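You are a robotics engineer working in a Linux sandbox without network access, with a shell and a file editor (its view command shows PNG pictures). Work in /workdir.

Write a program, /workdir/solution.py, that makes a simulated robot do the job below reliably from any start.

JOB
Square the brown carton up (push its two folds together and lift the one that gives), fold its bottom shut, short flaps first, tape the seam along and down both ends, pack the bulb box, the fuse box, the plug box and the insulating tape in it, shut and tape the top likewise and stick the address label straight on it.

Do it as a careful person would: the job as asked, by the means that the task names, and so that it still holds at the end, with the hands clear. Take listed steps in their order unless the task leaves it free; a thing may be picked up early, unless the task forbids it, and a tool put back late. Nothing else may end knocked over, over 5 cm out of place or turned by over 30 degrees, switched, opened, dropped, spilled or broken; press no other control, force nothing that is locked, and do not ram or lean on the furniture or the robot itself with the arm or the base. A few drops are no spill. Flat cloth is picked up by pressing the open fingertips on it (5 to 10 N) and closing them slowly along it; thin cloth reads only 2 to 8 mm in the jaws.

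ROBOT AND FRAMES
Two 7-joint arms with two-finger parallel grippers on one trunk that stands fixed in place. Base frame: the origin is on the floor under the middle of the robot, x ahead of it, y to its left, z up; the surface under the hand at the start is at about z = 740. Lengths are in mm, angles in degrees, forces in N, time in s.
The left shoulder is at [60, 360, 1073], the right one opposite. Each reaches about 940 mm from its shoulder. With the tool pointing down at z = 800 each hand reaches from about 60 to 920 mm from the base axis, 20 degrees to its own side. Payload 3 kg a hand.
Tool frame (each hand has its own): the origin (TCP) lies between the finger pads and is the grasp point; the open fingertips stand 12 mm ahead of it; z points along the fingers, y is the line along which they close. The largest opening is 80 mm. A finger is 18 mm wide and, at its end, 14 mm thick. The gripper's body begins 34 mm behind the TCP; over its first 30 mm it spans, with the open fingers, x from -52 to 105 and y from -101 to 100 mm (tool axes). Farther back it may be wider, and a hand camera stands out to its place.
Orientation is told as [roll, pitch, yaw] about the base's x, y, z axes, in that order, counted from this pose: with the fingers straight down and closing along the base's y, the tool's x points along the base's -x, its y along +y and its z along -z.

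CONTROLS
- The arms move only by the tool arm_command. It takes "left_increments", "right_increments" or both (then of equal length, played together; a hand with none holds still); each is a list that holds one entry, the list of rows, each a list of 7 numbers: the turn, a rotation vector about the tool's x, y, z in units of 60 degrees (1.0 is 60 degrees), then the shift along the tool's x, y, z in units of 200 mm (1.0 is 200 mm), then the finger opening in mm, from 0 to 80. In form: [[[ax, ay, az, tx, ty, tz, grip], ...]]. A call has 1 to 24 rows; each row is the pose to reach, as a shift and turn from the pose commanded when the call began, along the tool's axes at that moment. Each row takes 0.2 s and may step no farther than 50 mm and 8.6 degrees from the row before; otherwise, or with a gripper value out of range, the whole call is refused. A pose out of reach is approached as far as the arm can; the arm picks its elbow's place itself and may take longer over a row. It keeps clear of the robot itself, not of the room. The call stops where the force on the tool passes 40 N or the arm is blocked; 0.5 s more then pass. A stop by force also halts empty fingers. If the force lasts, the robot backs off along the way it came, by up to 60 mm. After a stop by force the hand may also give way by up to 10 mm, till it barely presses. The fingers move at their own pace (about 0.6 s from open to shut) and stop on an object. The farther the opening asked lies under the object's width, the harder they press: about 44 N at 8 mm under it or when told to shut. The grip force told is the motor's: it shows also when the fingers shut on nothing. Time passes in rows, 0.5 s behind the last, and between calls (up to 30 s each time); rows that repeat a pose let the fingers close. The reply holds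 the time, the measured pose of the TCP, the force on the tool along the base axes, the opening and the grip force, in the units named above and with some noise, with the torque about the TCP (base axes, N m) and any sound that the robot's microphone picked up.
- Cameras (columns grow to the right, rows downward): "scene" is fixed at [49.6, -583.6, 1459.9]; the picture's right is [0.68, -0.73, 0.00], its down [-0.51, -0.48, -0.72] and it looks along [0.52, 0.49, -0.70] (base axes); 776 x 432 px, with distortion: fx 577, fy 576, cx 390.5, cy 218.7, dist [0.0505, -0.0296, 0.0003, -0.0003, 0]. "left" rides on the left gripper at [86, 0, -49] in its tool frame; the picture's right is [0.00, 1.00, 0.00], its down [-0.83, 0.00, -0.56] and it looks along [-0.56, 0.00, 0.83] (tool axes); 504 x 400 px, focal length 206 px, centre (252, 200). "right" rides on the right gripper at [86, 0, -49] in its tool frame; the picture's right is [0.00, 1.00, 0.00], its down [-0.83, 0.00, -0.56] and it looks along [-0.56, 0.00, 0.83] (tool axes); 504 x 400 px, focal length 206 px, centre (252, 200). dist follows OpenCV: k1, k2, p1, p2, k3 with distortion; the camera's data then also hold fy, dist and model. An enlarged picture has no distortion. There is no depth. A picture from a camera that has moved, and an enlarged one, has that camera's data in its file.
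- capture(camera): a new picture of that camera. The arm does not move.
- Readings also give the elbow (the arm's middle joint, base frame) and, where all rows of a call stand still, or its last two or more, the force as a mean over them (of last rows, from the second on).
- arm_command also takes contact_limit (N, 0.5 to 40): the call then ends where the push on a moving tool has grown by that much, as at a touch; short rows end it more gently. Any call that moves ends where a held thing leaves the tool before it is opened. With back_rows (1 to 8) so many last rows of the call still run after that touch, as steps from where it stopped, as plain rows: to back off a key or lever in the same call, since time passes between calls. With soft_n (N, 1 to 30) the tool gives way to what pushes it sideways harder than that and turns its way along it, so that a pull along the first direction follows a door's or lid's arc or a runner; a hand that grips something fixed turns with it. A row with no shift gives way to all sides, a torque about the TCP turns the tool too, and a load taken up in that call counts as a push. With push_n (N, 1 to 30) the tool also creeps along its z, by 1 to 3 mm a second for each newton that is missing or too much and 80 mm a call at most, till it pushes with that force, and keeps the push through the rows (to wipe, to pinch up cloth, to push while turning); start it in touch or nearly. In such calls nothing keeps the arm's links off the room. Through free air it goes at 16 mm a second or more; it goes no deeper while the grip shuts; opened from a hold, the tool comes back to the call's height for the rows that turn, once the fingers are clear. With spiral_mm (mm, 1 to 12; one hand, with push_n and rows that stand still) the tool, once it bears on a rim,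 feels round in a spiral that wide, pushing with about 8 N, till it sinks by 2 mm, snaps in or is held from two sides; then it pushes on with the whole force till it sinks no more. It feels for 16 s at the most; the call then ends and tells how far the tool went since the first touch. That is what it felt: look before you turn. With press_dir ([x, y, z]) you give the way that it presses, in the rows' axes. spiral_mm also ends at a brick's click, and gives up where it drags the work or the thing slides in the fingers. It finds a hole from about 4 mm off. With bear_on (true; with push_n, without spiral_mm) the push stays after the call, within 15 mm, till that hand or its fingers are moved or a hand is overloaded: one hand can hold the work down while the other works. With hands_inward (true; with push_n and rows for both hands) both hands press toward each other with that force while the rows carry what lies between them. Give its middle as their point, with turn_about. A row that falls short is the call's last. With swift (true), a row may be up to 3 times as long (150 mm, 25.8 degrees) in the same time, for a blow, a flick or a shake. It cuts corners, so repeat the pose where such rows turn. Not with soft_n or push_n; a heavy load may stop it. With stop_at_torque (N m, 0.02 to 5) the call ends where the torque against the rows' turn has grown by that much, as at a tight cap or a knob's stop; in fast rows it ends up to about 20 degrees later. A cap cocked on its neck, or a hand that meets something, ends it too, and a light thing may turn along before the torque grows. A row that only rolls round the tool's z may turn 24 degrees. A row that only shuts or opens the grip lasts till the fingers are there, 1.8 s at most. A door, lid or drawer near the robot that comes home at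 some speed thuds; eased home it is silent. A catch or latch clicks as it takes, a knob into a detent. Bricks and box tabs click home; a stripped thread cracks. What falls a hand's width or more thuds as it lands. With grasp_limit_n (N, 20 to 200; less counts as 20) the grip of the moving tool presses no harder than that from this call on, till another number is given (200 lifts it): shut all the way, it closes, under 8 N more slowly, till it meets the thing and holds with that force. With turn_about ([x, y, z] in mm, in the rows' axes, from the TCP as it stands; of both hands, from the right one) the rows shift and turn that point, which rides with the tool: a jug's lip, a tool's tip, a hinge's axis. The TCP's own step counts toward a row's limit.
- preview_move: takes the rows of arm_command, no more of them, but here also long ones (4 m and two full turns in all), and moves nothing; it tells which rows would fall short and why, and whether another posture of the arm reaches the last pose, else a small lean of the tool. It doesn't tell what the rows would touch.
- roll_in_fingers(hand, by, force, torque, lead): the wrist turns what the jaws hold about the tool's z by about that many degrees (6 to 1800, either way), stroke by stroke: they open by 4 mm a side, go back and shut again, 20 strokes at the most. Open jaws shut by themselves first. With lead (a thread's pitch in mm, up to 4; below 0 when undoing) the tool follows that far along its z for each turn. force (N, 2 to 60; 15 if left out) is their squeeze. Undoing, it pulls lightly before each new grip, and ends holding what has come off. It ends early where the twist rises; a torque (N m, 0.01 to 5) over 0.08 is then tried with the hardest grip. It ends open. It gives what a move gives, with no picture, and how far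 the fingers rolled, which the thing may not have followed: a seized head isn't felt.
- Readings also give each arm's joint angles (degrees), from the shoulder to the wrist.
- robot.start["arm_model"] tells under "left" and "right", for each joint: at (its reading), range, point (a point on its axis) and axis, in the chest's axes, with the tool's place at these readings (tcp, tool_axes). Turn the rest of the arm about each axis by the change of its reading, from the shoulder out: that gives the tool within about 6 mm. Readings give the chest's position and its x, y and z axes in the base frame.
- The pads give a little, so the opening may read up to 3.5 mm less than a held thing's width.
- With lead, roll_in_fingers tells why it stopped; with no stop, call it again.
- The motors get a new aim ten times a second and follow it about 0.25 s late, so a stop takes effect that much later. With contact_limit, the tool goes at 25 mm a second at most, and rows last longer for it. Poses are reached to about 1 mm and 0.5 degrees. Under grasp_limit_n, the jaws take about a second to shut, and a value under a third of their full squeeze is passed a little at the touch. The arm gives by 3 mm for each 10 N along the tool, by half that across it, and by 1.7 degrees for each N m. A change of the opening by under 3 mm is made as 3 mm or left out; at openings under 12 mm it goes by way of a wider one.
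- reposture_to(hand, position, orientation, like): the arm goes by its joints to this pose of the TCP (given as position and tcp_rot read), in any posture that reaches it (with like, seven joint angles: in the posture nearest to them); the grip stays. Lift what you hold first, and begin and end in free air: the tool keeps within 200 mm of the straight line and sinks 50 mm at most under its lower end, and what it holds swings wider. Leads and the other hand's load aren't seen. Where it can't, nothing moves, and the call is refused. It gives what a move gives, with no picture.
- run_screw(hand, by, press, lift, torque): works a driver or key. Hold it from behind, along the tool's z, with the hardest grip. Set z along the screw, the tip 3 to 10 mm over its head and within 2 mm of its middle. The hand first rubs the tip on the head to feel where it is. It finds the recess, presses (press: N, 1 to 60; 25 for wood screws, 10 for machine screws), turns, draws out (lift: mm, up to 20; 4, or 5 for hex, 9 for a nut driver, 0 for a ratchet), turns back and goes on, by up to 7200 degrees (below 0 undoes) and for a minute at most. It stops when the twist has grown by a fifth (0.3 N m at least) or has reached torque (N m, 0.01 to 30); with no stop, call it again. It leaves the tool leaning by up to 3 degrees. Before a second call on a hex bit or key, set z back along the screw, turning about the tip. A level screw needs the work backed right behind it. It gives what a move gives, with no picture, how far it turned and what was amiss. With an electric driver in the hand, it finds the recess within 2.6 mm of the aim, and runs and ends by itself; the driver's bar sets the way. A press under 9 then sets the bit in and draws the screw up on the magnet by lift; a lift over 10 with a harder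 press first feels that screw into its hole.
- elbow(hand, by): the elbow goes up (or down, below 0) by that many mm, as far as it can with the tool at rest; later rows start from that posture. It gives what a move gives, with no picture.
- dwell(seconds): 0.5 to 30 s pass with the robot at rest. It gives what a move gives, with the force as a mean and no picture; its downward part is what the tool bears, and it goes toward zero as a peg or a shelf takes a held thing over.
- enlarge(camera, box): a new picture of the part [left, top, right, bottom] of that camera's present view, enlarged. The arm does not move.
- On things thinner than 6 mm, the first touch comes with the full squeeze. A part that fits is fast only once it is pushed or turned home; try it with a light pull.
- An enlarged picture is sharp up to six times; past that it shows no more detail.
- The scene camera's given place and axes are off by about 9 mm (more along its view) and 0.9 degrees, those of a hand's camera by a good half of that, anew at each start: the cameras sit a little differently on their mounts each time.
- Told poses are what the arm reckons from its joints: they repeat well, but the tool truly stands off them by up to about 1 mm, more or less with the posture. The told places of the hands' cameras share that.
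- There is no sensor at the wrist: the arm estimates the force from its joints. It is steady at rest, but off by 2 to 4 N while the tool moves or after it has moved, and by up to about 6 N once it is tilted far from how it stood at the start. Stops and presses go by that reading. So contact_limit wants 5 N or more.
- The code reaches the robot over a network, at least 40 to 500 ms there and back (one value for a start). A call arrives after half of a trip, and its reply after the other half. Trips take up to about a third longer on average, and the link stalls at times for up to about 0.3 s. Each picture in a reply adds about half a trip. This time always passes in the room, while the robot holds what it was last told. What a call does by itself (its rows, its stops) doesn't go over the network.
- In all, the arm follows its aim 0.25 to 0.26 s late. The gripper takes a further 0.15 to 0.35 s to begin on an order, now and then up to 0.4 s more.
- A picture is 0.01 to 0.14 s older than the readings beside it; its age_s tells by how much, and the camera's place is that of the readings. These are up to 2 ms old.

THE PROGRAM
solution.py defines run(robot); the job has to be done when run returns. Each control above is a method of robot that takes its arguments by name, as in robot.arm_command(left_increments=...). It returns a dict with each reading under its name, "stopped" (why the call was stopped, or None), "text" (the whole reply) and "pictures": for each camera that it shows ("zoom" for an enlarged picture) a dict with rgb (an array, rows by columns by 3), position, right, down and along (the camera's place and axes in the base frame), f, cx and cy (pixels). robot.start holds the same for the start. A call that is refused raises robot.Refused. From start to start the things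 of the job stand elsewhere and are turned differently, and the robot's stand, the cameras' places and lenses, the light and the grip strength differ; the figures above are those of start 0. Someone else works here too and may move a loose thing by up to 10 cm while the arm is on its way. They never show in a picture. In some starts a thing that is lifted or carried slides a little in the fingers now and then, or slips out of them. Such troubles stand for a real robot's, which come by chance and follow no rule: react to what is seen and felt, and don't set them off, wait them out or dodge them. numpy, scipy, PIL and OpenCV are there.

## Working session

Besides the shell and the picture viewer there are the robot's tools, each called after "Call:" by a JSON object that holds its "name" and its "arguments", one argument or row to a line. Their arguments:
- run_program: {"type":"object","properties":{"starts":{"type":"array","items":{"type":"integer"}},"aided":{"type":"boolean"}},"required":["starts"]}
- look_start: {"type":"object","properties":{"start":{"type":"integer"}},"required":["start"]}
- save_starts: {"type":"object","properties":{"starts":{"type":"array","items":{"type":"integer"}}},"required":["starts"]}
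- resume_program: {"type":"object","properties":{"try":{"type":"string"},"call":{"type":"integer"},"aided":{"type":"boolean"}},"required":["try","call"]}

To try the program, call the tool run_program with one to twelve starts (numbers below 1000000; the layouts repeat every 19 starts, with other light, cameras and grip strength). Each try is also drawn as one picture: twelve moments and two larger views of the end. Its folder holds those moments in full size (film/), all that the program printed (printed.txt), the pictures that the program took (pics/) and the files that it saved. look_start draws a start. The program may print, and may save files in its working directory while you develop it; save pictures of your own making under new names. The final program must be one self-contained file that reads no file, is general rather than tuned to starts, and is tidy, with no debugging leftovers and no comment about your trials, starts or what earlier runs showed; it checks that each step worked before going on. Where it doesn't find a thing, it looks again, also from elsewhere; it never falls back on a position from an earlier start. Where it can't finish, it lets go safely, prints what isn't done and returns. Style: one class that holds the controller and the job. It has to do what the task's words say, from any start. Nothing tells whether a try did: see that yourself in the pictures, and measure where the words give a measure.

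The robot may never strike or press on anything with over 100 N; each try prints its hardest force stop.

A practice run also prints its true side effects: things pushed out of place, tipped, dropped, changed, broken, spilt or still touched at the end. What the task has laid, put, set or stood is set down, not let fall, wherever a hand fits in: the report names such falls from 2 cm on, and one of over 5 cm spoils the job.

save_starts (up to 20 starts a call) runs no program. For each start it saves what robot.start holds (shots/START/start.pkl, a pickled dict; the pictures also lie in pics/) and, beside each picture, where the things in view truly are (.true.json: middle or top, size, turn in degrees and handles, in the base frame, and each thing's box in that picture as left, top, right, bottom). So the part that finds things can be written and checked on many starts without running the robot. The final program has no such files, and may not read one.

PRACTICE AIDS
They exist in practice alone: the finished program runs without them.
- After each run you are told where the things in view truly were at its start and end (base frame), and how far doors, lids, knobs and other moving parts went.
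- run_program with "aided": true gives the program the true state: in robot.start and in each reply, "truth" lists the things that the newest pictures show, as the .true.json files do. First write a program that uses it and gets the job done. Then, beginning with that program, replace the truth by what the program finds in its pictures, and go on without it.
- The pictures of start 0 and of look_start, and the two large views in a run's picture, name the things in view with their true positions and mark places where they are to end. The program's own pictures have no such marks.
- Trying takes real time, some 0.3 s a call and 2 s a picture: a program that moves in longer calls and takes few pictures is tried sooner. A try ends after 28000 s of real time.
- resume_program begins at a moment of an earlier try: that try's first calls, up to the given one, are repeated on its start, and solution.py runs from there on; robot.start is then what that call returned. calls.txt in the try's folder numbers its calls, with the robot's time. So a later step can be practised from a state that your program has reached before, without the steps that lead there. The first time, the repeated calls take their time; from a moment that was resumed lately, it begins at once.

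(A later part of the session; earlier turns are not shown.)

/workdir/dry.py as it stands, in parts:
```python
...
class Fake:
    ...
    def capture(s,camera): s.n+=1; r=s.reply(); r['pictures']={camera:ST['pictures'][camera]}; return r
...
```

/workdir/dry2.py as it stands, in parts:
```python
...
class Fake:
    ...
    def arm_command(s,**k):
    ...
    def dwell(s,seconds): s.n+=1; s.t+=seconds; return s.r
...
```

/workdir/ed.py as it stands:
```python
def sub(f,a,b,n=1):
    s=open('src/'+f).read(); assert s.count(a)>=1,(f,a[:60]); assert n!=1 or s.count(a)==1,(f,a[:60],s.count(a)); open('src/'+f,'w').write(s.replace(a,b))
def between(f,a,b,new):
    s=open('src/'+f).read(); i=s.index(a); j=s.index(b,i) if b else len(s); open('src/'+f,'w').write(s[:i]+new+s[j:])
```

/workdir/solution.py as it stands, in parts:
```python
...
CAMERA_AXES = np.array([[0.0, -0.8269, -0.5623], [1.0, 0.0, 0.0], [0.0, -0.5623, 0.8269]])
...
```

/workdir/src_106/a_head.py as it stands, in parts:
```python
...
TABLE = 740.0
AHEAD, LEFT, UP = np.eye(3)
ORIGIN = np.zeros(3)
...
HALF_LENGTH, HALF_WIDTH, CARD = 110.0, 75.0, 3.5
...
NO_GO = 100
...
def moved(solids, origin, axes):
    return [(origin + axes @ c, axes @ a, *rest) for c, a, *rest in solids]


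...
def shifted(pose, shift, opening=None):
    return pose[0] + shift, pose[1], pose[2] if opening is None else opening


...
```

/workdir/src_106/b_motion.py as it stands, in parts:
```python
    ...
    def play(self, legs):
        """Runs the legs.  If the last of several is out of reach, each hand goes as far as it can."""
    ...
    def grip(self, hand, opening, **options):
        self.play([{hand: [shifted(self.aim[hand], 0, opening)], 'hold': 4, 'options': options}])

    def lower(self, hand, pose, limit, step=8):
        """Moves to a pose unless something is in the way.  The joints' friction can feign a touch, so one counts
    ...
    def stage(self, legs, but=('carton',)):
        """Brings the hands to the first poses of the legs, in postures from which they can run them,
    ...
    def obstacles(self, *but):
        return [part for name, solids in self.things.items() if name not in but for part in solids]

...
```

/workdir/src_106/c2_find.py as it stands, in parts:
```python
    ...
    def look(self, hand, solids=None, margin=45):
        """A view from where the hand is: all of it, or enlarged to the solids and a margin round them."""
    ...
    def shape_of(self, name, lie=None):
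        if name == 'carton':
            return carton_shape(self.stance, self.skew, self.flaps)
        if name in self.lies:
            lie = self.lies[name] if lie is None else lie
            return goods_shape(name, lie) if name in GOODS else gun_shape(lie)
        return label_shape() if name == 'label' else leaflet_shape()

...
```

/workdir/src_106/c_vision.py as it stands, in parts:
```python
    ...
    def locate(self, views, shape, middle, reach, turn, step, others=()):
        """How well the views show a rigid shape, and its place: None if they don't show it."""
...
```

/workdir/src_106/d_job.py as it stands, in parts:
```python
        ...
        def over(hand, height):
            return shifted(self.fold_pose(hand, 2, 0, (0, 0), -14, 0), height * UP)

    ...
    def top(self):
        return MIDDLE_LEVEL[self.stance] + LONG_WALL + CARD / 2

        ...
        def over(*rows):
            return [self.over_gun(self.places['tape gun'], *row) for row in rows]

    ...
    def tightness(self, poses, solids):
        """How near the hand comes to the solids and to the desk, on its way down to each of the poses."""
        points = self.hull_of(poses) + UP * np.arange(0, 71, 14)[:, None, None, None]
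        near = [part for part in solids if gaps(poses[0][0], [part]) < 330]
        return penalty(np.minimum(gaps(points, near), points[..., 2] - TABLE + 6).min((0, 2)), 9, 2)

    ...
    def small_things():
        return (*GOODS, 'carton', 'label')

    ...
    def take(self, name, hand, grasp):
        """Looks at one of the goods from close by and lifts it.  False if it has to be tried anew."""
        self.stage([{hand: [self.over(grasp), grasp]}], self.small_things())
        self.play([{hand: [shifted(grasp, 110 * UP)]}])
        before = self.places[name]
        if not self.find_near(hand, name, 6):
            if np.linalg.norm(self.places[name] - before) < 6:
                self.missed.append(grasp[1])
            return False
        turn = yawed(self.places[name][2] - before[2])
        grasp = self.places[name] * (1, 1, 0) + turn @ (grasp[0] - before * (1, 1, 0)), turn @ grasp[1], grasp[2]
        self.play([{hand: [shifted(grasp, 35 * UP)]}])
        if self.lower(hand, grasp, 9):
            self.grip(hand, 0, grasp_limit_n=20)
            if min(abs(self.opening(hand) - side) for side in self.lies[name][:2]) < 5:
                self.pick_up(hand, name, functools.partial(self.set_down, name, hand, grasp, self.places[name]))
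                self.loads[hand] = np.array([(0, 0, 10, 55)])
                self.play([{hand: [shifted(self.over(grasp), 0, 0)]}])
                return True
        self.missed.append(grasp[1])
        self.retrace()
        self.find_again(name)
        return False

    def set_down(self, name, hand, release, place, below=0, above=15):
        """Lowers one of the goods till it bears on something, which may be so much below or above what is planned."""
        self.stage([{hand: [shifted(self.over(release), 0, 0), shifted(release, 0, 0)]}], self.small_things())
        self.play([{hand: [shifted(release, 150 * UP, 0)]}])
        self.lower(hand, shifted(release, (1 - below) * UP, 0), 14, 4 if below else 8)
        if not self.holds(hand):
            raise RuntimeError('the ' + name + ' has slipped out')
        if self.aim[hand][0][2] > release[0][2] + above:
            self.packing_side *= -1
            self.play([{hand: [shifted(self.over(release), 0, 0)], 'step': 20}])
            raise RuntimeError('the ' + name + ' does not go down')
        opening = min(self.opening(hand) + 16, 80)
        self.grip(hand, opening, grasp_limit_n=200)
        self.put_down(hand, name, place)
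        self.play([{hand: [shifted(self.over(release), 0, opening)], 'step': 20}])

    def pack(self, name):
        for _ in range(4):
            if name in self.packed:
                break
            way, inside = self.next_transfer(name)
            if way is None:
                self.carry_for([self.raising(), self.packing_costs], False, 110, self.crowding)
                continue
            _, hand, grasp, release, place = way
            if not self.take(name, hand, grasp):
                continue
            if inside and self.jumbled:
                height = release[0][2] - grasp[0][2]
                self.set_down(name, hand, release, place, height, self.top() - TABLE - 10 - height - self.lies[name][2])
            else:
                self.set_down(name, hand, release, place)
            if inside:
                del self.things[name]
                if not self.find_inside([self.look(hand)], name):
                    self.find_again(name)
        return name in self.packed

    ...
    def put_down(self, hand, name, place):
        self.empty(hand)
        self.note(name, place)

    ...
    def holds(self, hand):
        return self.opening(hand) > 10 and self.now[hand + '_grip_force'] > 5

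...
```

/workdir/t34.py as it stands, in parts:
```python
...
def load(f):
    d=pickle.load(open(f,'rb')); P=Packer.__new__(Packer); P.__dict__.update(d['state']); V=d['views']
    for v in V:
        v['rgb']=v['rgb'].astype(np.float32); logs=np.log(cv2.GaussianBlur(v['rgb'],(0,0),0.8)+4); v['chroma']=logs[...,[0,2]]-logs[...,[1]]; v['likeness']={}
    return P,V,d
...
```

```bash
cd /workdir && python3 - <<'E'
from PIL import Image, ImageDraw
import glob
fs=[f for f in sorted(glob.glob('runs/107_start133/pics/*.png')) if 339<=int(f.split('/')[-1][:3])<=425]
W=420;H=330
im=Image.new('RGB',(W*4,H*3))
for i,f in enumerate(fs[:12]):
    p=Image.open(f).convert('RGB'); p.thumbnail((W,H)); p=p.point(lambda v:255*(v/255)**0.7)
    ImageDraw.Draw(p).text((4,4),f.split('/')[-1],fill=(255,255,0)); im.paste(p,(i%4*W,i//4*H))
im.save('v/a.png')
E
sed -n '/def find_inside/,/^    def [a-z_]*(.*\n/p' src/c2_find.py | head -75; sed -n 335,392p runs/107_start133/calls.txt | awk '{printf "%s:%s:%s ",$1,$2,substr($4,1,5)}'
```

```text
    def find_inside(self, views, name):
        """Whether the views show one of the goods in the open carton.  If so, it counts as packed."""
        x, y, z = np.mgrid[-104:105:4, -70:71:4, :1]
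        opening = laid_out(np.column_stack([x.ravel(), y.ravel(), z.ravel() + self.top() - TABLE]),
                           self.places['carton'][None])
        area = 16 * max(np.sum(self.sample(self.likeness(view, GOODS[name][1]), self.project(view, opening)) > 0.5)
                        for view in views)
        if area > 150:
            self.packed.add(name)
        return area > 150

    def see_carton(self, *outcomes):
        """Looks at the carton from both sides and measures it.  The outcomes say what may have changed."""
        before = dict(stance=self.stance, place=self.places['carton'], skew=self.skew, flaps=self.flaps)
        guesses = [dict(before, **outcome) for outcome in outcomes or ({},)]
        boxes = [placed([bounds(carton_shape(g['stance'], g['skew'], g['flaps']))], g['place'])[0] for g in guesses]
        self.things['carton'] = boxes
        target = boxes[0][0] + 10 * UP
        distance, elevation = (440, 62) if guesses[0]['skew'] > 60 else (400, 55)
        legs = [{'left': [self.camera_pose(target * UP, distance, -62, elevation)],
                 'right': [self.camera_pose(target * UP, distance, 58, elevation)]}]
        places = [(*target[:2], turn) for turn in (0, -15, 15, -30, 30)]
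        costs = self.rate(legs, places, but=())[0] + (0, 1, 1, 2, 2)
        for index in costs.argsort()[:3]:
            self.perform(at_place(legs, places[index]))
            fits = []
            for reach, turn in ((30, 10), (140, 45)):
                shown = [i for i, box in enumerate(boxes) if reach > 100 or np.linalg.norm(box[0] - boxes[0][0]) < 45]
                views = [self.look(hand, [boxes[i] for i in shown], reach + 10) for hand in HANDS]
                fits += [self.measure_carton(views, reach, turn, **guesses[i]) for i in shown]
                quality, state = max(fits, key=lambda fit: fit[0])
                if quality > (0.65 if reach < 100 else 0.52):
                    return self.note_carton(**state)
        raise RuntimeError('cannot find the carton')

    def note_carton(self, stance, place, skew, flaps):
        self.stance, self.skew, self.flaps = stance, skew, vec(*flaps)
        self.note('carton', place)

    def measure_carton(self, views, reach, turn, stance, place, skew, flaps):
        """Fits the carton's place, its skew and its upper flaps to the views.  Gives how well, and these."""
        def build(values):
            return placed(carton_shape(stance, values[3], values[4:]), values[:3]), None

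        flat = skew > 80
        spread = (15, 15, 8, 0.01 if flat else 4, *[0.01 if flat or np.allclose(flaps, SHUT, 0, 1) else 10] * 4)
        hits = self.search(views, carton_shape(stance, skew, flaps), place, reach, turn, 12)
        fits = [self.fit(views, build, [*found, skew, *flaps], spread, self.obstacles('carton'), (14, 9, 5, 3))
                for _, found in [(0, place)] + hits]
        return max(((good.sum() / (seen.sum() + 20), dict(stance=stance, place=v[:3], skew=v[3], flaps=v[4:]))
                    for v, seen, good in fits), key=lambda fit: fit[0], default=(0, None))

335:757.1:repos 336:758.8:arm_c 337:765.9:arm_c 338:768.0:arm_c 339:770.5:arm_c 340:770.8:captu 341:774.3:repos 342:775.7:arm_c 343:775.9:enlar 344:777.4:arm_c 345:780.0:arm_c 346:782.9:arm_c 347:785.1:arm_c 348:787.5:repos 349:788.8:repos 350:790.1:repos 351:791.5:repos 352:792.9:repos 353:794.0:arm_c 354:799.7:arm_c 355:801.3:arm_c 356:804.4:arm_c 357:806.1:dwell 358:810.2:arm_c 359:812.5:repos 360:814.0:repos 361:815.5:repos 362:816.9:repos 363:818.3:repos 364:819.4:arm_c 365:826.5:arm_c 366:828.6:arm_c 367:832.0:arm_c 368:834.4:repos 369:836.1:repos 370:838.7:repos 371:840.6:repos 372:842.5:arm_c 373:842.7:enlar 374:843.0:enlar 375:847.2:repos 376:849.1:repos 377:851.3:repos 378:852.6:arm_c 379:852.8:enlar 380:854.3:arm_c 381:856.9:arm_c 382:859.6:arm_c 383:862.4:arm_c 384:864.6:repos 385:865.9:repos 386:867.8:arm_c 387:872.8:arm_c 388:874.6:arm_c 389:876.9:arm_c 390:878.6:dwell 391:882.7:arm_c 392:884.2:repos 
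```

View /workdir/v/a.png

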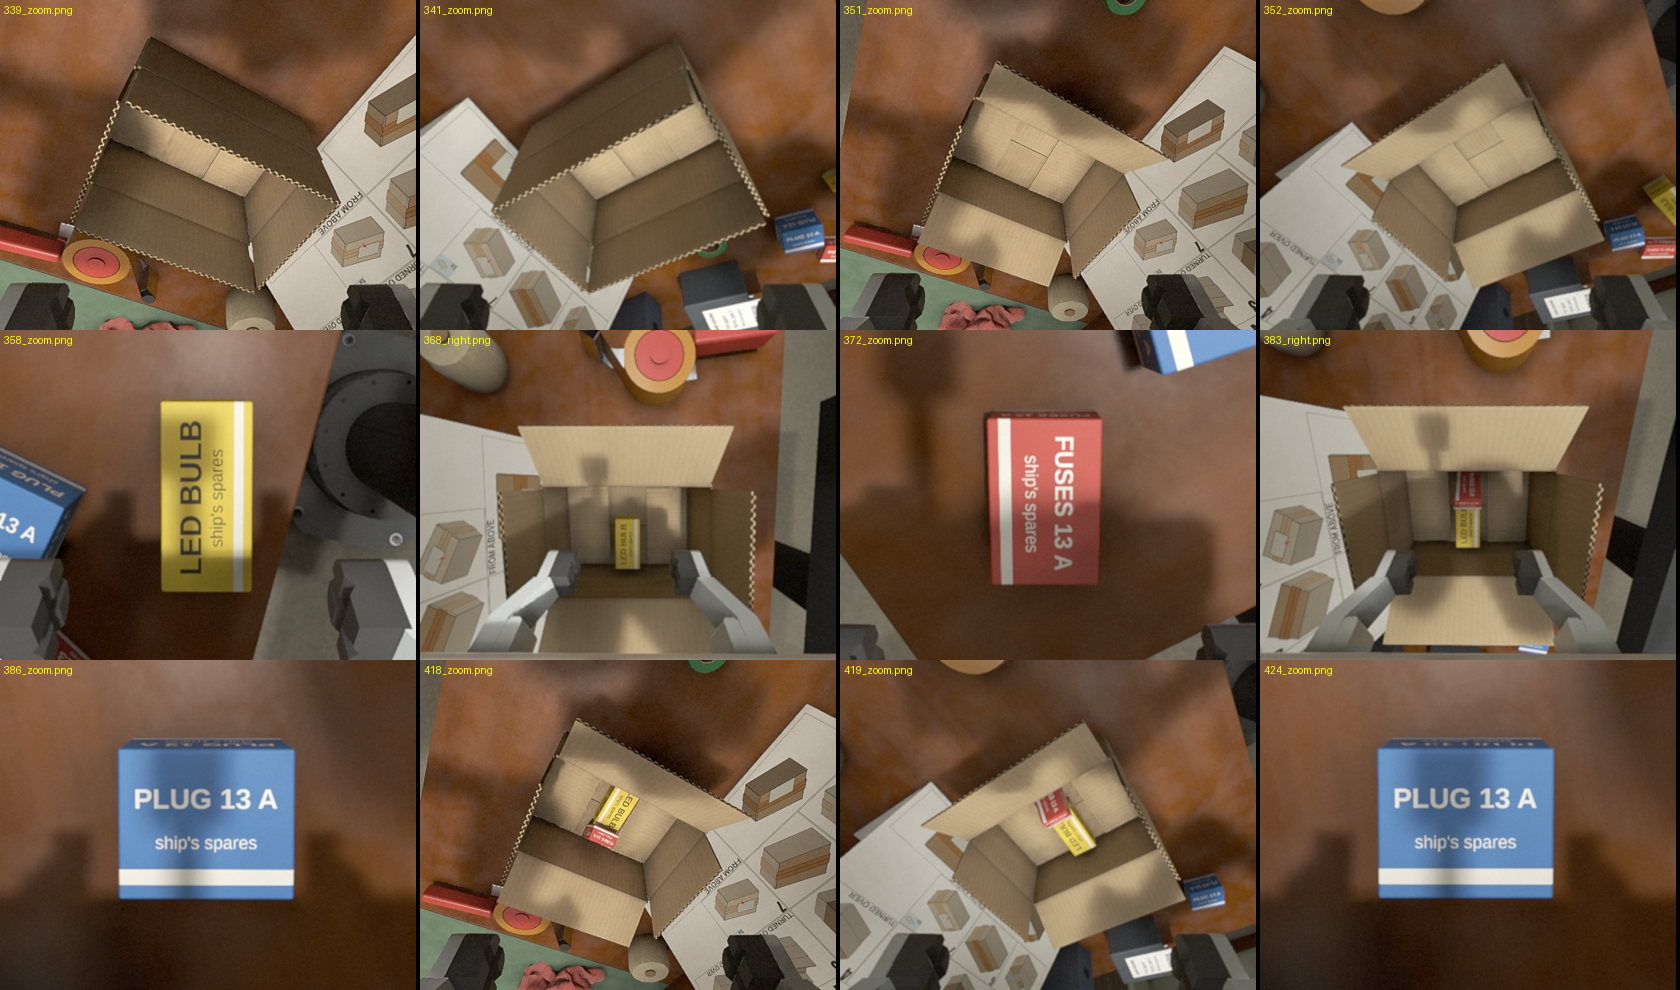

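```bash
cd /workdir && python3 - <<'E'
import json,numpy as np
np.set_printoptions(precision=1,suppress=True)
import solution as S
for n in ('358_zoom','368_right','372_zoom','383_right'):
    j=json.load(open(f'runs/107_start133/pics/{n}.json'))
    A=np.array([j['right'],j['down'],j['along']]).T; p=np.array(j['position'])
    if 'right' in n:
        R=A@S.CAMERA_AXES.T; print(n,'tcp',p-R@S.CAMERA_AT,'z',R[:,2]*100,'x',R[:,0]*100)
    else: print(n,'cam',p, A[:,2]*100)
E
sed -n 1,8p src/d_job.py; sed -n 322,341p runs/107_start133/calls.txt | awk '{printf "%s:%s:%s ",$1,$2,substr($4,1,5)}'; grep -n "jumbled\|packing_side" src/*.py; sed -n '/def find_again/,/def find_inside/p' src/c2_find.py
```

```text
358_zoom cam [362.2 -31.4 971.1] [ -1.7   6.9 -99.8]
368_right tcp [ 583.4 -266.7  975.1] z [ -0.2 -50.1 -86.6] x [ -0.5 -86.6  50.1]
372_zoom cam [450.7 114.9 945.3] [-21.1  11.7 -97. ]
383_right tcp [ 583.2 -269.5  974.7] z [  0.1 -34.2 -94. ] x [ -0.6 -94.   34.2]
    # ------------------------------------------------------------------ where to work

    def frame_of(self, across):
        """The carton's place, with the yaw of the way ahead: along its length, or across it."""
        x, y, yaw = self.places['carton']
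        return vec(x, y, wrap(yaw + 90 * across, 180))

    def station(self, outline, depth, works, arriving, gap=(25, 4), turns=(-10, 0, 10, 20, 30)):
322:726.1:arm_c 323:733.2:arm_c 324:735.3:arm_c 325:738.1:arm_c 326:738.3:captu 327:742.5:repos 328:744.1:arm_c 329:744.3:enlar 330:745.8:arm_c 331:748.4:arm_c 332:750.9:arm_c 333:753.2:arm_c 334:755.7:repos 335:757.1:repos 336:758.8:arm_c 337:765.9:arm_c 338:768.0:arm_c 339:770.5:arm_c 340:770.8:captu 341:774.3:repos src/b_motion.py:19:        self.packed, self.jumbled, self.packing_side = set(), False, 1
src/c2_find.py:173:                self.jumbled = True
src/d_job.py:846:        spot = frame * (1, 1, 0) + aside * self.packing_side * heading(frame[2] + 90)
src/d_job.py:904:            self.packing_side *= -1
src/d_job.py:923:            if inside and self.jumbled:
    def find_again(self, name):
        """Looks from above, and then from round about, for a loose thing that is not where it was.  It may have
        come to lie on another side."""
        before = self.places[name]
        self.things.pop(name, None)
        views = []
        for azimuth, elevation, reach in ((0, 85, 170), (-55, 65, 280), (55, 65, 400)):
            hand = self.face(vec(*before[:2], TABLE), (380, 440), azimuth + vec(-20, 0, 20), (elevation,))
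            views += [self.look(hand), self.look(hand, [solid((*before[:2], TABLE), ORIGIN)], 220)]
            if name in GOODS and self.find_inside(views, name):
                self.jumbled = True
                return
            others = self.obstacles('carton') + placed(self.shape_of('carton'), self.places['carton'])
            turn = {'insulating tape': 0, 'tape gun': 180, 'label': 180}.get(name, 90)
            hits = [(*self.locate(views, self.shape_of(name, lie), before, reach, turn, 13, others), lie)
                    for lie in ways_to_lie(name)]
            quality, place, lie = max(hits, key=lambda hit: hit[0] * (1.3 if hit[2] == self.lies.get(name) else 1))
            if quality > 0.2 and (azimuth or (quality > 0.3 and lie == self.lies.get(name))):
                break
        if quality < 0.12:
            self.note(name, before)
            raise RuntimeError('cannot find the ' + name)
        self.lies[name] = lie
        self.note(name, place)

    def find_inside(self, views, name):
```

```bash
cd /workdir && cat > solution.py <<'E'
import numpy as np
from scipy.spatial.transform import Rotation
def run(robot):
    def show(tag, r):
        c = robot.capture(camera='right')
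        t = [x for x in c['truth'] if 'bulb' in str(x)[:80]]
        print(tag, r['right_position'], r['right_force'], r['right_gripper_width'], r['right_grip_force'], r['stopped'], [(x.get('middle') or x.get('centre'), x.get('turn')) for x in t] or str(c['truth'])[:200], r['text'][-60:] if 'heard' in r['text'] else '')
    r = robot.dwell(seconds=0.5); show('0', r)
    R = Rotation.from_euler('xyz', r['right_tcp_rot'], degrees=True).as_matrix() @ np.diag([-1., 1, -1])
    def go(dz, n, g, **o):
        d = R.T @ np.array([0, 0, dz]) / 200
        return robot.arm_command(right_increments=[[[0, 0, 0, *map(float, d * min(i + 1, n) / n), g] for i in range(n + 2)]], **o)
    for dz in (-50, -40, -30, -29):
        r = go(dz, 6, 0, contact_limit=14); show(dz, r)
    r = go(0, 2, 56, grasp_limit_n=200); show('open', r)
    for dz in (30, 60, 100):
        r = go(dz, 3, 56); show(dz, r)
E
python3 -c "
import json;print(str(json.load(open('shots/0/pics/000_scene.true.json')))[:400])" 2>/dev/null || ls shots/0 shots/0/pics
```

```text
{'time_s': 0.0, 'things': [{'name': 'brown carton', 'centre': [550.0, -158.0, 742.0], 'size': [220.0, 101.0, 4.0], 'yaw': -116.0, 'tilt': 0, 'foot_top_z': [740.0, 743.0]}, {'name': 'bulb box', 'centre': [347.0, 17.0, 760.0], 'size': [85.0, 40.0, 40.0], 'yaw': -76.0, 'tilt': 0, 'foot_top_z': [740.0, 780.0], 'box': [227, 226, 288, 275]}, {'name': 'brown carton inside', 'top': [510.0, -139.0, 818.0],
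```

```bash
cd /workdir && grep -n "truth" src/dev.py | head -4; sed -i "s/t = \[x for x in c\['truth'\] if 'bulb' in str(x)\[:80\]\]/T = c['truth']; T = T['things'] if isinstance(T, dict) else T; t = [x for x in T if 'bulb' in x['name']]/; s/x.get('turn'))/x.get('yaw'), x.get('tilt'))/" solution.py && python3 -m py_compile solution.py && sed -n 5,8p solution.py
```

```text
8:        s._r = robot; s.start = robot.start; s.Refused = robot.Refused; s.f = open('log.txt', 'w'); s.n = CFG.get('call', 0); s.truth = {}
11:        t = r.get('truth')
13:            for x in (t['things'] if isinstance(t, dict) else t): s.truth[x['name'].replace('brown carton ', '')] = dict(x, n=s.n)
28:            extra = [l for l in r['text'].split('\n') if l and not l.startswith(('time', 'left_', 'right_', 'chest', 'left joints', 'right joints', 'truth', 'stops so far'))]
        c = robot.capture(camera='right')
        T = c['truth']; T = T['things'] if isinstance(T, dict) else T; t = [x for x in T if 'bulb' in x['name']]
        print(tag, r['right_position'], r['right_force'], r['right_gripper_width'], r['right_grip_force'], r['stopped'], [(x.get('middle') or x.get('centre'), x.get('yaw'), x.get('tilt')) for x in t] or str(c['truth'])[:200], r['text'][-60:] if 'heard' in r['text'] else '')
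    r = robot.dwell(seconds=0.5); show('0', r)
```

Call:
{"name": "resume_program", "arguments": {
  "try": "107_start133",
  "call": 322,
  "aided": true
}}

```text
start 133: the program ran to its end; ended at 748 s after 18 calls; force stops 0; side effects: none; picture: runs/108_start133/film.png
truly, at the start (base frame, mm): brown carton middle [550.0, -158.0, 742.0], turned -116.0 degrees; bulb box middle [347.0, 17.0, 760.0], turned -76.0 degrees; brown carton inside top [510.0, -139.0, 818.0], turned -116.0 degrees; fuse box middle [394.0, 146.0, 752.0], turned 150.0 degrees; plug box middle [441.0, 56.0, 760.0], turned 168.0 degrees; insulating tape middle [579.0, 14.0, 749.0], turned 107.0 degrees; address label middle [592.0, 142.0, 815.0], turned -101.0 degrees; label feeder middle [618.0, 137.0, 777.0], turned -101.0 degrees; brown carton back wall middle [484.0, -293.0, 751.0], turned to 178.0 degrees (shut 90.0, open 0.0); brown carton left wall middle [566.0, -127.0, 748.0], turned to 2.0 degrees (shut 90.0, open 0.0); brown carton back bottom flap middle [404.0, -254.0, 751.0], turned to 0.0 degrees (shut 90.0, open 0.0); brown carton front bottom flap middle [470.0, -119.0, 742.0], turned to 0.0 degrees (shut 90.0, open 0.0); brown carton left bottom flap middle [489.0, -89.0, 748.0], turned to 0.0 degrees (shut 90.0, open 0.0); brown carton back top flap middle [564.0, -332.0, 751.0], turned to 0.0 degrees (shut 90.0, open 0.0); brown carton front top flap middle [630.0, -198.0, 742.0], turned to 0.0 degrees (shut 90.0, open 0.0); brown carton right wall middle [468.0, -325.0, 744.0], turned to 2.0 degrees (shut 90.0, open 0.0)
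truly, at the end (base frame, mm): brown carton middle [580.0, -161.0, 792.0], turned 0.0 degrees; bulb box middle [582.0, -215.0, 764.0], turned -90.0 degrees; brown carton inside top [579.0, -238.0, 748.0], turned 0.0 degrees; fuse box middle [394.0, 146.0, 752.0], turned 150.0 degrees; plug box middle [441.0, 56.0, 760.0], turned 168.0 degrees; insulating tape middle [579.0, 14.0, 749.0], turned 107.0 degrees; address label middle [592.0, 142.0, 815.0], turned -101.0 degrees; brown carton back top flap middle [583.0, -345.0, 867.0], turned to -52.0 degrees (shut 90.0, open 0.0); brown carton right top flap middle [692.0, -238.0, 877.0], turned to 1.2 degrees (shut 90.0, open 0.0); brown carton left top flap middle [469.0, -237.0, 877.0], turned to 0.0 degrees (shut 90.0, open 0.0); brown carton front top flap middle [580.0, -131.0, 867.0], turned to -50.2 degrees (shut 90.0, open 0.0); brown carton back wall middle [583.0, -314.0, 792.0], turned to 91.6 degrees (shut 90.0, open 0.0); brown carton right wall middle [693.0, -238.0, 792.0], turned to 88.4 degrees (shut 90.0, open 0.0); brown carton left wall middle [469.0, -237.0, 792.0], turned to 88.4 degrees (shut 90.0, open 0.0); brown carton back bottom flap middle [583.0, -276.0, 742.0], turned to 90.2 degrees (shut 90.0, open 0.0); brown carton right bottom flap middle [655.0, -239.0, 746.0], turned to 89.9 degrees (shut 90.0, open 0.0)
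truly, parts that move: brown carton back wall turns from 90 (shut) to 0 (open) degrees: 178 at the start, 46 to 178 on the way, 91.6 at the end; brown carton left wall turns from 90 (shut) to 0 (open) degrees: 2 at the start, 2 to 134 on the way, 88.4 at the end; brown carton back bottom flap turns from 90 (shut) to 0 (open) degrees: 0 at the start, 0 to 90.3 on the way, 90.2 at the end; brown carton front bottom flap turns from 90 (shut) to 0 (open) degrees: 0 at the start, 0 to 90.3 on the way, 90.2 at the end; brown carton left bottom flap turns from 90 (shut) to 0 (open) degrees: 0 at the start, 0 to 149 on the way, 89.9 at the end; brown carton back top flap turns from 90 (shut) to 0 (open) degrees: 0 at the start, -88.6 to 1.4 on the way, -52 at the end; brown carton front top flap turns from 90 (shut) to 0 (open) degrees: 0 at the start, -85.7 to 2.8 on the way, -50.2 at the end; brown carton right wall turns from 90 (shut) to 0 (open) degrees: 2 at the start, 2 to 134 on the way, 88.4 at the end
0 [582.6, -266.6, 929.7] [-0.2, 0.2, -2.3] 38.3 18.3 None [([583.0, -215.0, 914.0], -90.0, 0)] 
-50 [582.6, -267.3, 879.6] [0.4, 1.2, -1.4] 38.3 18.6 None [([582.0, -215.0, 863.0], -90.0, 0)] 
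-40 [582.6, -266.8, 840.2] [-1.0, 1.9, -2.3] 38.3 18.6 None [([583.0, -215.0, 824.0], -90.0, 0)] 
-30 [582.9, -267.2, 809.9] [0.0, 0.3, -2.0] 38.3 19.1 None [([583.0, -215.0, 793.0], -90.0, 0)] 
-29 [582.2, -267.4, 780.6] [0.5, 0.7, -1.3] 38.3 18.6 None [([582.0, -215.0, 764.0], -90.0, 0)] 
open [582.3, -267.4, 780.7] [0.4, 0.8, -1.0] 56.4 0.1 None [([582.0, -215.0, 764.0], -90.0, 0)] 
30 [582.1, -267.1, 810.8] [-1.4, 1.9, -3.2] 56.4 0.0 None [([582.0, -215.0, 764.0], -90.0, 0)] 
60 [582.4, -266.4, 870.9] [0.3, 0.9, -3.1] 56.4 0.1 None [([582.0, -215.0, 764.0], -90.0, 0)] 
100 [582.1, -266.6, 971.1] [0.8, 2.0, -2.4] 56.4 0.0 None [([582.0, -215.0, 764.0], -90.0, 0)]
```

```bash
cd /workdir; cp final_107.py solution.py; sed -n 306,323p runs/107_start133/calls.txt | awk '{printf "%s:%s:%s ",$1,$2,substr($4,1,5)}'; sed -n '/def find_near/,/def find_again/p' src/c2_find.py; sed -n '/def look/,/^    def [a-k,m-z]/p' src/c_vision.py | head -50; grep -n "    def " src/c_vision.py src/c2_find.py | cut -d: -f3- | tr -s ' ' | tr '\n' ';'
```

```text
306:696.2:arm_c 307:698.1:repos 308:699.8:repos 309:700.7:arm_c 310:700.9:enlar 311:701.3:enlar 312:706.7:repos 313:709.2:repos 314:712.0:repos 315:713.3:arm_c 316:713.5:enlar 317:715.8:arm_c 318:718.3:arm_c 319:721.0:arm_c 320:723.3:arm_c 321:725.0:repos 322:726.1:arm_c 323:733.2:arm_c     def find_near(self, hand, name, tolerance):
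        """Looks for a loose thing from where the hand is, and tells whether it lies within a tolerance of where
        it was noted.  One that isn't seen near there is sought anew."""
        shape, before = self.shape_of(name), self.places[name]
        turn = {'insulating tape': 0, 'plug box': 90}.get(name, 20)
        view = self.look(hand, placed(shape, before), 30)
        _, place = self.locate([view], shape, before, 14, turn, 7, self.obstacles(name))
        shift = np.inf if place is None else np.linalg.norm((place - before) * (1, 1, 0.7))
        if shift < 2.5 * tolerance:
            self.note(name, place)
        else:
            self.retrace()
            self.find_again(name)
        return shift < tolerance

    def find_again(self, name):
 def view_from(hand, picture, opening):; def camera(self, view, mounts=None):; def project(self, view, points, mounts=None):; def sample(image, pixels, outside=0.0):; def likeness(self, view, colour):; def colour_score(self, views, spots, places):; def spots_of(shape):; def search(self, views, shape, middle, reach, turn, step, others=(), count=3):; def grid(centre, spans, pitch):; def outline(self, view, solids, others, mounts=None):; def on_solids(solids, owners, spots):; def edge_peaks(self, view, pixels, normals, colours, reach):; def fit(self, views, build, start, spread, others=(), reaches=(12, 6, 3)):; def locate(self, views, shape, middle, reach, turn, step, others=()):; def camera_pose(target, distance, azimuth, elevation, roll=0):; def face(self, target, distances, azimuths, elevations, hands=HANDS, **still):; def look(self, hand, solids=None, margin=45):; def shape_of(self, name, lie=None):; def note(self, name, place):; def survey(self):; def find_things(self, views):; def calibrate(self, views, names):; def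 build(values):; def short_wall_left(self, views, place):; def darkness(yaw):; def desk_edge(self, view):; def find_near(self, hand, name, tolerance):; def find_again(self, name):; def find_inside(self, views, name):; def see_carton(self, *outcomes):; def note_carton(self, stance, place, skew, flaps):; def measure_carton(self, views, reach, turn, stance, place, skew, flaps):; def build(values):;
```

```bash
cd /workdir && python3 - <<'E'
import glob,re,numpy as np,collections
D=collections.defaultdict(list)
for f in sorted(glob.glob('runs/*/log.txt')):
    if f[5:8]<'088': continue
    for l in open(f):
        m=re.match(r'# inside (.*) (True|False) \[(.*)\]',l)
        if m: D[m[1]].append((*np.array(m[3].split(),float),f[5:].split('/')[0].replace('_start',':')))
for k,v in D.items():
    a=np.array([x[:3] for x in v]); med=np.median(a,0); print(k,len(v),med,np.percentile(np.abs(a-med),[50,80],axis=0).round(1).tolist())
    print('  ',[(x[3],*map(float,x[:3])) for x in v if np.abs(np.array(x[:3])-med).max()>6])
E
sed -n '/def view_from/,/def camera/p;/def spots_of/,/def grid/p;/def locate/,/def camera_pose/p;/def look(/,/^$/p' src/c_vision.py; sed -n '/def shape_of/,/def survey/p' src/c2_find.py
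```

```text
bulb box 67 [  0.  -29.3 764. ] [[0.6, 1.5, 0.0], [87.1, 282.1, 4.0]]
   [('090:53', -157.5, 242.5, 760.0), ('095:65', -87.1, 252.8, 760.0), ('095:65', -87.1, 252.8, 760.0), ('095:65', -87.1, 252.8, 760.0), ('095:65', -87.1, 252.8, 760.0), ('095:65', -87.1, 252.8, 760.0), ('095:65', -87.1, 252.8, 760.0), ('095:65', -87.1, 252.8, 760.0), ('095:65', -87.1, 252.8, 760.0), ('095:65', -87.1, 252.8, 760.0), ('095:65', -87.1, 252.8, 760.0), ('095:65', -87.1, 252.8, 760.0), ('095:65', -87.1, 252.8, 760.0), ('095:65', -87.1, 252.8, 760.0), ('095:65', -87.1, 252.8, 760.0), ('095:65', -87.1, 252.8, 760.0), ('095:65', -87.1, 252.8, 760.0), ('095:68', -148.5, 209.6, 760.0), ('105:122', 0.6, -39.1, 764.0)]
fuse box 58 [  0.  -32.3 796. ] [[0.5, 1.5, 0.0], [1.0, 2.7, 0.0]]
   [('095:66', -230.9, 366.3, 752.0), ('095:66', -230.9, 366.3, 752.0), ('095:66', -179.2, 326.2, 752.0), ('095:68', -167.3, 368.5, 752.0), ('095:74', -206.5, 406.5, 752.0), ('102:104', -249.3, 342.3, 752.0), ('102:104', -205.1, 312.5, 752.0), ('102:104', -205.1, 312.5, 752.0), ('105:123', -84.1, 166.3, 752.0)]
plug box 74 [2.50e-01 4.52e+01 7.64e+02] [[1.0, 3.4, 0.0], [105.8, 400.3, 4.0]]
   [('090:42', 0.1, 60.0, 764.0), ('090:44', -151.1, 429.0, 760.0), ('090:46', -138.5, 152.8, 760.0), ('090:46', -172.1, 235.0, 760.0), ('090:52', -105.6, 445.5, 760.0), ('090:52', -105.6, 445.5, 760.0), ('090:52', -105.6, 445.5, 760.0), ('090:52', -105.6, 445.5, 760.0), ('090:52', -105.6, 445.5, 760.0), ('090:52', -105.6, 445.5, 760.0), ('090:52', -105.6, 445.5, 760.0), ('090:52', -105.6, 445.5, 760.0), ('090:52', -105.6, 445.5, 760.0), ('090:52', -105.6, 445.5, 760.0), ('090:52', -105.6, 445.5, 760.0), ('090:52', -105.6, 445.5, 760.0), ('090:52', -105.6, 445.5, 760.0), ('090:52', -105.6, 445.5, 760.0), ('090:52', -105.6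, 445.5, 760.0), ('090:52', -105.6, 445.5, 760.0), ('090:54', -121.7, 428.7, 760.0), ('090:54', -121.7, 428.7, 760.0), ('102:102', -70.7, 431.2, 760.0), ('102:102', -70.7, 431.2, 760.0), ('102:104', -99.2, 398.6, 760.0), ('102:106', -169.8, 125.6, 760.0), ('105:121', 0.1, 54.3, 764.0), ('105:122', 2.6, 57.0, 764.0), ('105:123', 1.2, 59.8, 764.0)]
insulating tape 53 [1.00e-01 4.22e+01 7.93e+02] [[0.4, 1.4, 0.0], [0.7, 2.6, 0.0]]
   [('090:41', -115.6, 293.4, 749.0), ('095:75', -99.3, 282.2, 749.0), ('102:104', -0.4, 44.5, 808.0), ('105:122', -20.2, 249.6, 749.0), ('105:125', -136.7, 281.3, 749.0)]
    def view_from(hand, picture, opening):
        """A picture with what the search needs: smoothed pixels, chroma and the hand's own fingers."""
        rgb = cv2.GaussianBlur(picture['rgb'].astype(np.float32), (0, 0), 0.8)
        logs = np.log(cv2.GaussianBlur(rgb, (0, 0), 0.8) + 4)
        eye = vec(*picture['position'])
        axes = np.column_stack([picture['right'], picture['down'], picture['along']])
        tool = axes @ CAMERA_AXES.T
        fingers = [solid((0, k * (opening / 2 + 14), -14), (13, 18, 29)) for k in (-1, 1)]
        fingers.append(solid((0, 0, -60), (26, 110, 30)))
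        return {'hand': hand, 'rgb': rgb, 'chroma': logs[..., [0, 2]] - logs[..., [1]], 'likeness': {},
                'position': eye, 'axes': axes, 'f': picture['f'], 'centre': vec(picture['cx'], picture['cy']) - 0.5,
                'fingers': moved(fingers, eye - tool @ CAMERA_AT, tool)}

    def camera(self, view, mounts=None):
    def spots_of(shape):
        """Points on a shape that show its colours and, for a plain shape, points around it that must not."""
        rng, spots = np.random.default_rng(0), []
        colours = sorted({s[3] for s in shape if s[3]})
        for colour in colours:
            parts = [s for s in shape if s[3] == colour]
            points = []
            for centre, axes, half, _, sides in parts:
                local = rng.uniform(-1, 1, (max(60 // len(parts), 10), 3))
                if half.min() > 5 and axes[2, 2] > 0.5:
                    local[:, :2] *= 0.85 / np.linalg.norm(local[:, :2], np.inf if sides == 4 else 2, 1, True)
                    local[:, 2] = 1
                else:
                    local = np.sign(local) * np.abs(local) ** 0.4 * (0.93 if sides == 4 else 0.65)
                points.append(centre + local * half @ axes.T)
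            points = np.vstack(points)
            lids = [s for s in shape if s[3] is None]
            if lids:
                points = points[ray_depths(1000 * UP, points, lids).min(1) > 1]
            spots.append((colour, 1 / len(colours), points))
        if len(shape) < 5:
            centre, axes, half, colour, sides = shape[0]
            ring = np.array([heading(turn) for turn in range(0, 360, 12)])
            ring /= np.linalg.norm(ring, np.inf if sides == 4 else 2, 1, True)
            order = [1, 2, 0] if half.argmin() == 0 else [0, 1, 2]
            spots.append((colour, -0.6, centre + ring * (half[order] + 14) @ axes[:, order].T))
        return spots

    def search(self, views, shape, middle, reach, turn, step, others=(), count=3):
        """The few best places of a shape by its colours, within reach and turn of a place."""
        spots = self.spots_of(shape)
        radius = max(np.linalg.norm(points[:, :2], axis=1).max() for _, _, points in spots)
        steps = vec(step, step, min(np.degrees(step / radius), 30))

        def grid(centre, spans, pitch):
    def locate(self, views, shape, middle, reach, turn, step, others=()):
        """How well the views show a rigid shape, and its place: None if they don't show it."""
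        best = (0.0, None)
        for place in [middle] + [found for _, found in self.search(views, shape, middle, reach, turn, step, others, 5)]:
            place, seen, good = self.fit(views, lambda p: (placed(shape, p), None), place,
                                         (step, step, 15 if turn else 1e-3), others)
            colour = self.colour_score(views, self.spots_of(shape), [place])[0]
            support = good.sum() / (seen.sum() + 5)
            if support > 0.3 and colour > (0.2 if support < 0.6 else 0.05) and colour * support ** 2 > best[0]:
                best = (colour * support ** 2, place)
        return best

    def shape_of(self, name, lie=None):
        if name == 'carton':
            return carton_shape(self.stance, self.skew, self.flaps)
        if name in self.lies:
            lie = self.lies[name] if lie is None else lie
            return goods_shape(name, lie) if name in GOODS else gun_shape(lie)
        return label_shape() if name == 'label' else leaflet_shape()

    def note(self, name, place):
        """Records where a thing is, and what the arms have to keep clear of there."""
        shape = self.shape_of(name)
        self.places[name] = vec(*place)
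        self.things[name] = placed([bounds(shape)] if name in ('carton', 'label') else shape, place)
        if name == 'leaflet':
            self.things[name] += placed(BACK_OF_DESK, (*place[:2], 0))

    def survey(self):
```

```bash
cd /workdir && python3 - <<'E'
from ed import *
sub('d_job.py',"functools.partial(self.set_down, name, hand, grasp, self.places[name]))","functools.partial(self.set_down, name, hand, grasp, grasp, self.places[name]))")
between('d_job.py','    def set_down(self','    def pack(self, name):','''    def slide_in_jaws(self, name, hand, place, height):
        """How far one of the goods, held so high over the desk, is seen to be off a place."""
        shape = moved(self.shape_of(name), height * UP, np.eye(3))
        _, found = self.locate([self.look(hand)], shape, place, 65, 0, 6)
        return ORIGIN if found is None else (found - place) * (1, 1, 0)

    def set_down(self, name, hand, grasp, release, place):
        """Lowers one of the goods till it bears on something.  One that has slid in the jaws is taken anew before
        it goes into the carton.  In a jumbled carton it may bear on anything, so long as the flaps can shut."""
        height = release[0][2] - grasp[0][2]
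        inside, below, above = height > CARD / 2, 0, 15
        if inside and self.jumbled:
            below, above = height, self.top() - TABLE - 10 - height - self.lies[name][2]
        self.stage([{hand: [shifted(self.over(release), 0, 0), shifted(release, 0, 0)]}], self.small_things())
        self.play([{hand: [shifted(release, 150 * UP, 0)]}])
        slide = self.slide_in_jaws(name, hand, place, height + 150)
        if np.linalg.norm(slide) > 8:
            if inside and self.retakes < 3:
                self.retakes += 1
                raise RuntimeError('the ' + name + ' has slid in the jaws')
            if inside or self.tightness([shifted(release, -slide)], self.obstacles())[0] >= NO_GO:
                place, self.jumbled = place + slide, self.jumbled or inside
            else:
                release = shifted(release, -slide)
                self.play([{hand: [shifted(release, 150 * UP, 0)]}])
        self.lower(hand, shifted(release, (1 - below) * UP, 0), 14, 4 if below else 8)
        if not self.holds(hand):
            raise RuntimeError('the ' + name + ' has slipped out')
        if self.aim[hand][0][2] > release[0][2] + above:
            if inside and self.jumbled:
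                self.packing_side *= -1
            self.jumbled |= inside
            self.play([{hand: [shifted(self.over(release), 0, 0)], 'step': 20}])
            raise RuntimeError('the ' + name + ' does not go down')
        opening = min(self.opening(hand) + 16, 80)
        self.grip(hand, opening, grasp_limit_n=200)
        self.put_down(hand, name, place)
        self.play([{hand: [shifted(self.over(release), 0, opening)], 'step': 20}])

''')
sub('d_job.py',"""            if inside and self.jumbled:
                height = release[0][2] - grasp[0][2]
                self.set_down(name, hand, release, place, height, self.top() - TABLE - 10 - height - self.lies[name][2])
            else:
                self.set_down(name, hand, release, place)
""","""            self.set_down(name, hand, grasp, release, place)
""")
sub('b_motion.py',"self.packed, self.jumbled, self.packing_side = set(), False, 1","self.packed, self.jumbled, self.packing_side, self.retakes = set(), False, 1, 0")
E
grep -n "set_down\|find_inside" -A3 src/dev.py | cut -c1-260; sed -n '/    def look/,/^$/p' src/c_vision.py src/c2_find.py; sed -n '/def search/,/def outline/p' src/c_vision.py; grep -n "def shifted" -A3 src/a_head.py; sed -n '/^class Dev/,/def see/p' src/dev.py | head -24 | cut -c1-220
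```

```text
95:    def find_inside(s, views, name):
96:        s.keep('inside', views, name=name); r = Packer.find_inside(s, views, name); t = s.L.truth.get(name)
97-        s.log('inside', name, r, (vec(*t['centre']) - s.places['carton'] * (1, 1, 0)) @ yawed(s.places['carton'][2]) if t else '', t and t['n'] == s.L.n); return r
98-    def keeping(s, tag, fn, *a, **extra):
99-        look = s.look
    def look(self, hand, solids=None, margin=45):
        """A view from where the hand is: all of it, or enlarged to the solids and a margin round them."""
        if solids is None:
            return self.view_from(hand, self.robot.capture(camera=hand)['pictures'][hand], self.opening(hand))
        position, axes = self.pose(hand)
        lens = self.lens[hand]
        centre = vec(lens['cx'], lens['cy'])
        local = (corners_of(solids) - position - axes @ CAMERA_AT) @ axes @ CAMERA_AXES
        around = np.vstack([local + (margin, margin, 0), local - (margin, margin, 0)])
        pixels = np.clip(centre + lens['f'] * around[:, :2] / np.maximum(around[:, 2:], 30), 0, 2 * centre)
        half = centre * np.clip((np.ptp(pixels, axis=0) / (2 * centre)).max(), 0.2, 0.99)
        middle = np.clip((pixels.min(0) + pixels.max(0)) / 2, half + 0.5, 2 * centre - half - 0.5)
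        reply = self.robot.enlarge(camera=hand, box=[*(middle - half).tolist(), *(middle + half).tolist()])
        return self.view_from(hand, reply['pictures']['zoom'], self.opening(hand))

    def search(self, views, shape, middle, reach, turn, step, others=(), count=3):
        """The few best places of a shape by its colours, within reach and turn of a place."""
        spots = self.spots_of(shape)
        radius = max(np.linalg.norm(points[:, :2], axis=1).max() for _, _, points in spots)
        steps = vec(step, step, min(np.degrees(step / radius), 30))

        def grid(centre, spans, pitch):
            lines = [c + p * np.arange(-(span // p), span // p + 1) for c, span, p in zip(centre, spans, pitch)]
            return np.array(list(itertools.product(*lines)))

        places = grid(middle, (*np.broadcast_to(reach, 2), turn), steps)
        places = places[gaps(np.column_stack([places[:, :2], np.full(len(places), TABLE + 25)]), others) > 8]
        few = [(colour, weight, points[::6]) for colour, weight, points in spots]
        rough = np.concatenate([self.colour_score(views, few, places[i:i + 20000])
                                for i in range(0, len(places), 20000)])
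        places = places[rough.argsort()[-4000:]]
        scores = self.colour_score(views, spots, places)
        found = []
        for _ in range(count):
            best = places[scores.argmax()]
            near = grid(best, steps * (1, 1, turn > 0), steps / 3.01)
            fine = self.colour_score(views, spots, near)
            found.append((fine.max(), near[fine.argmax()]))
            scores[(np.abs(places - best) < 2.5 * steps).all(1)] = -1
        return [(score, place) for score, place in found if score > 0.6 * max(s for s, _ in found)]

    def outline(self, view, solids, others, mounts=None):
323:def shifted(pose, shift, opening=None):
324-    return pose[0] + shift, pose[1], pose[2] if opening is None else opening
325-
326-
class Dev(Packer):
    def __init__(s, robot):
        s.L = Logged(robot); s.log = s.L.note; s.saved = []
        if 'state' in CFG:
            st = pickle.loads(base64.b64decode(CFG['state'])); s.chain_of = lambda start, h: st['chains'][h]
            s.L.start = dict(CFG['start'], pictures=st['lens'])
            Packer.__init__(s, s.L); s.__dict__.update(st); s.packed = set(s.packed)
            if 'label' in s.things: s.note('label', s.places['label'])
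        else:
            Packer.__init__(s, s.L); s.layout = None
    def true_place(s, name):
        t = s.L.truth.get({'tape gun': 'red tape gun', 'label': 'address label', 'leaflet': 'carton leaflet', 'carton': 'brown carton'}.get(name, name))
        if not t: return None
        c, yaw = vec(*t['centre']), t['yaw']
        if name == 'tape gun': c = c - 55 * heading(yaw) - 18 * cos(t.get('tilt', 0)) * heading(yaw + 90)
        if name == 'label': yaw += 90
        if name == 'leaflet': yaw += 90; c = c - 96 * heading(yaw)
        if name == 'carton':
            b = s.L.truth.get('back wall')
            if not b or b['n'] != t['n']: return None
            c = (c + b['centre']) / 2
        return vec(c[0], c[1], yaw)
    def error(s, name):
        t = s.true_place(name)
```

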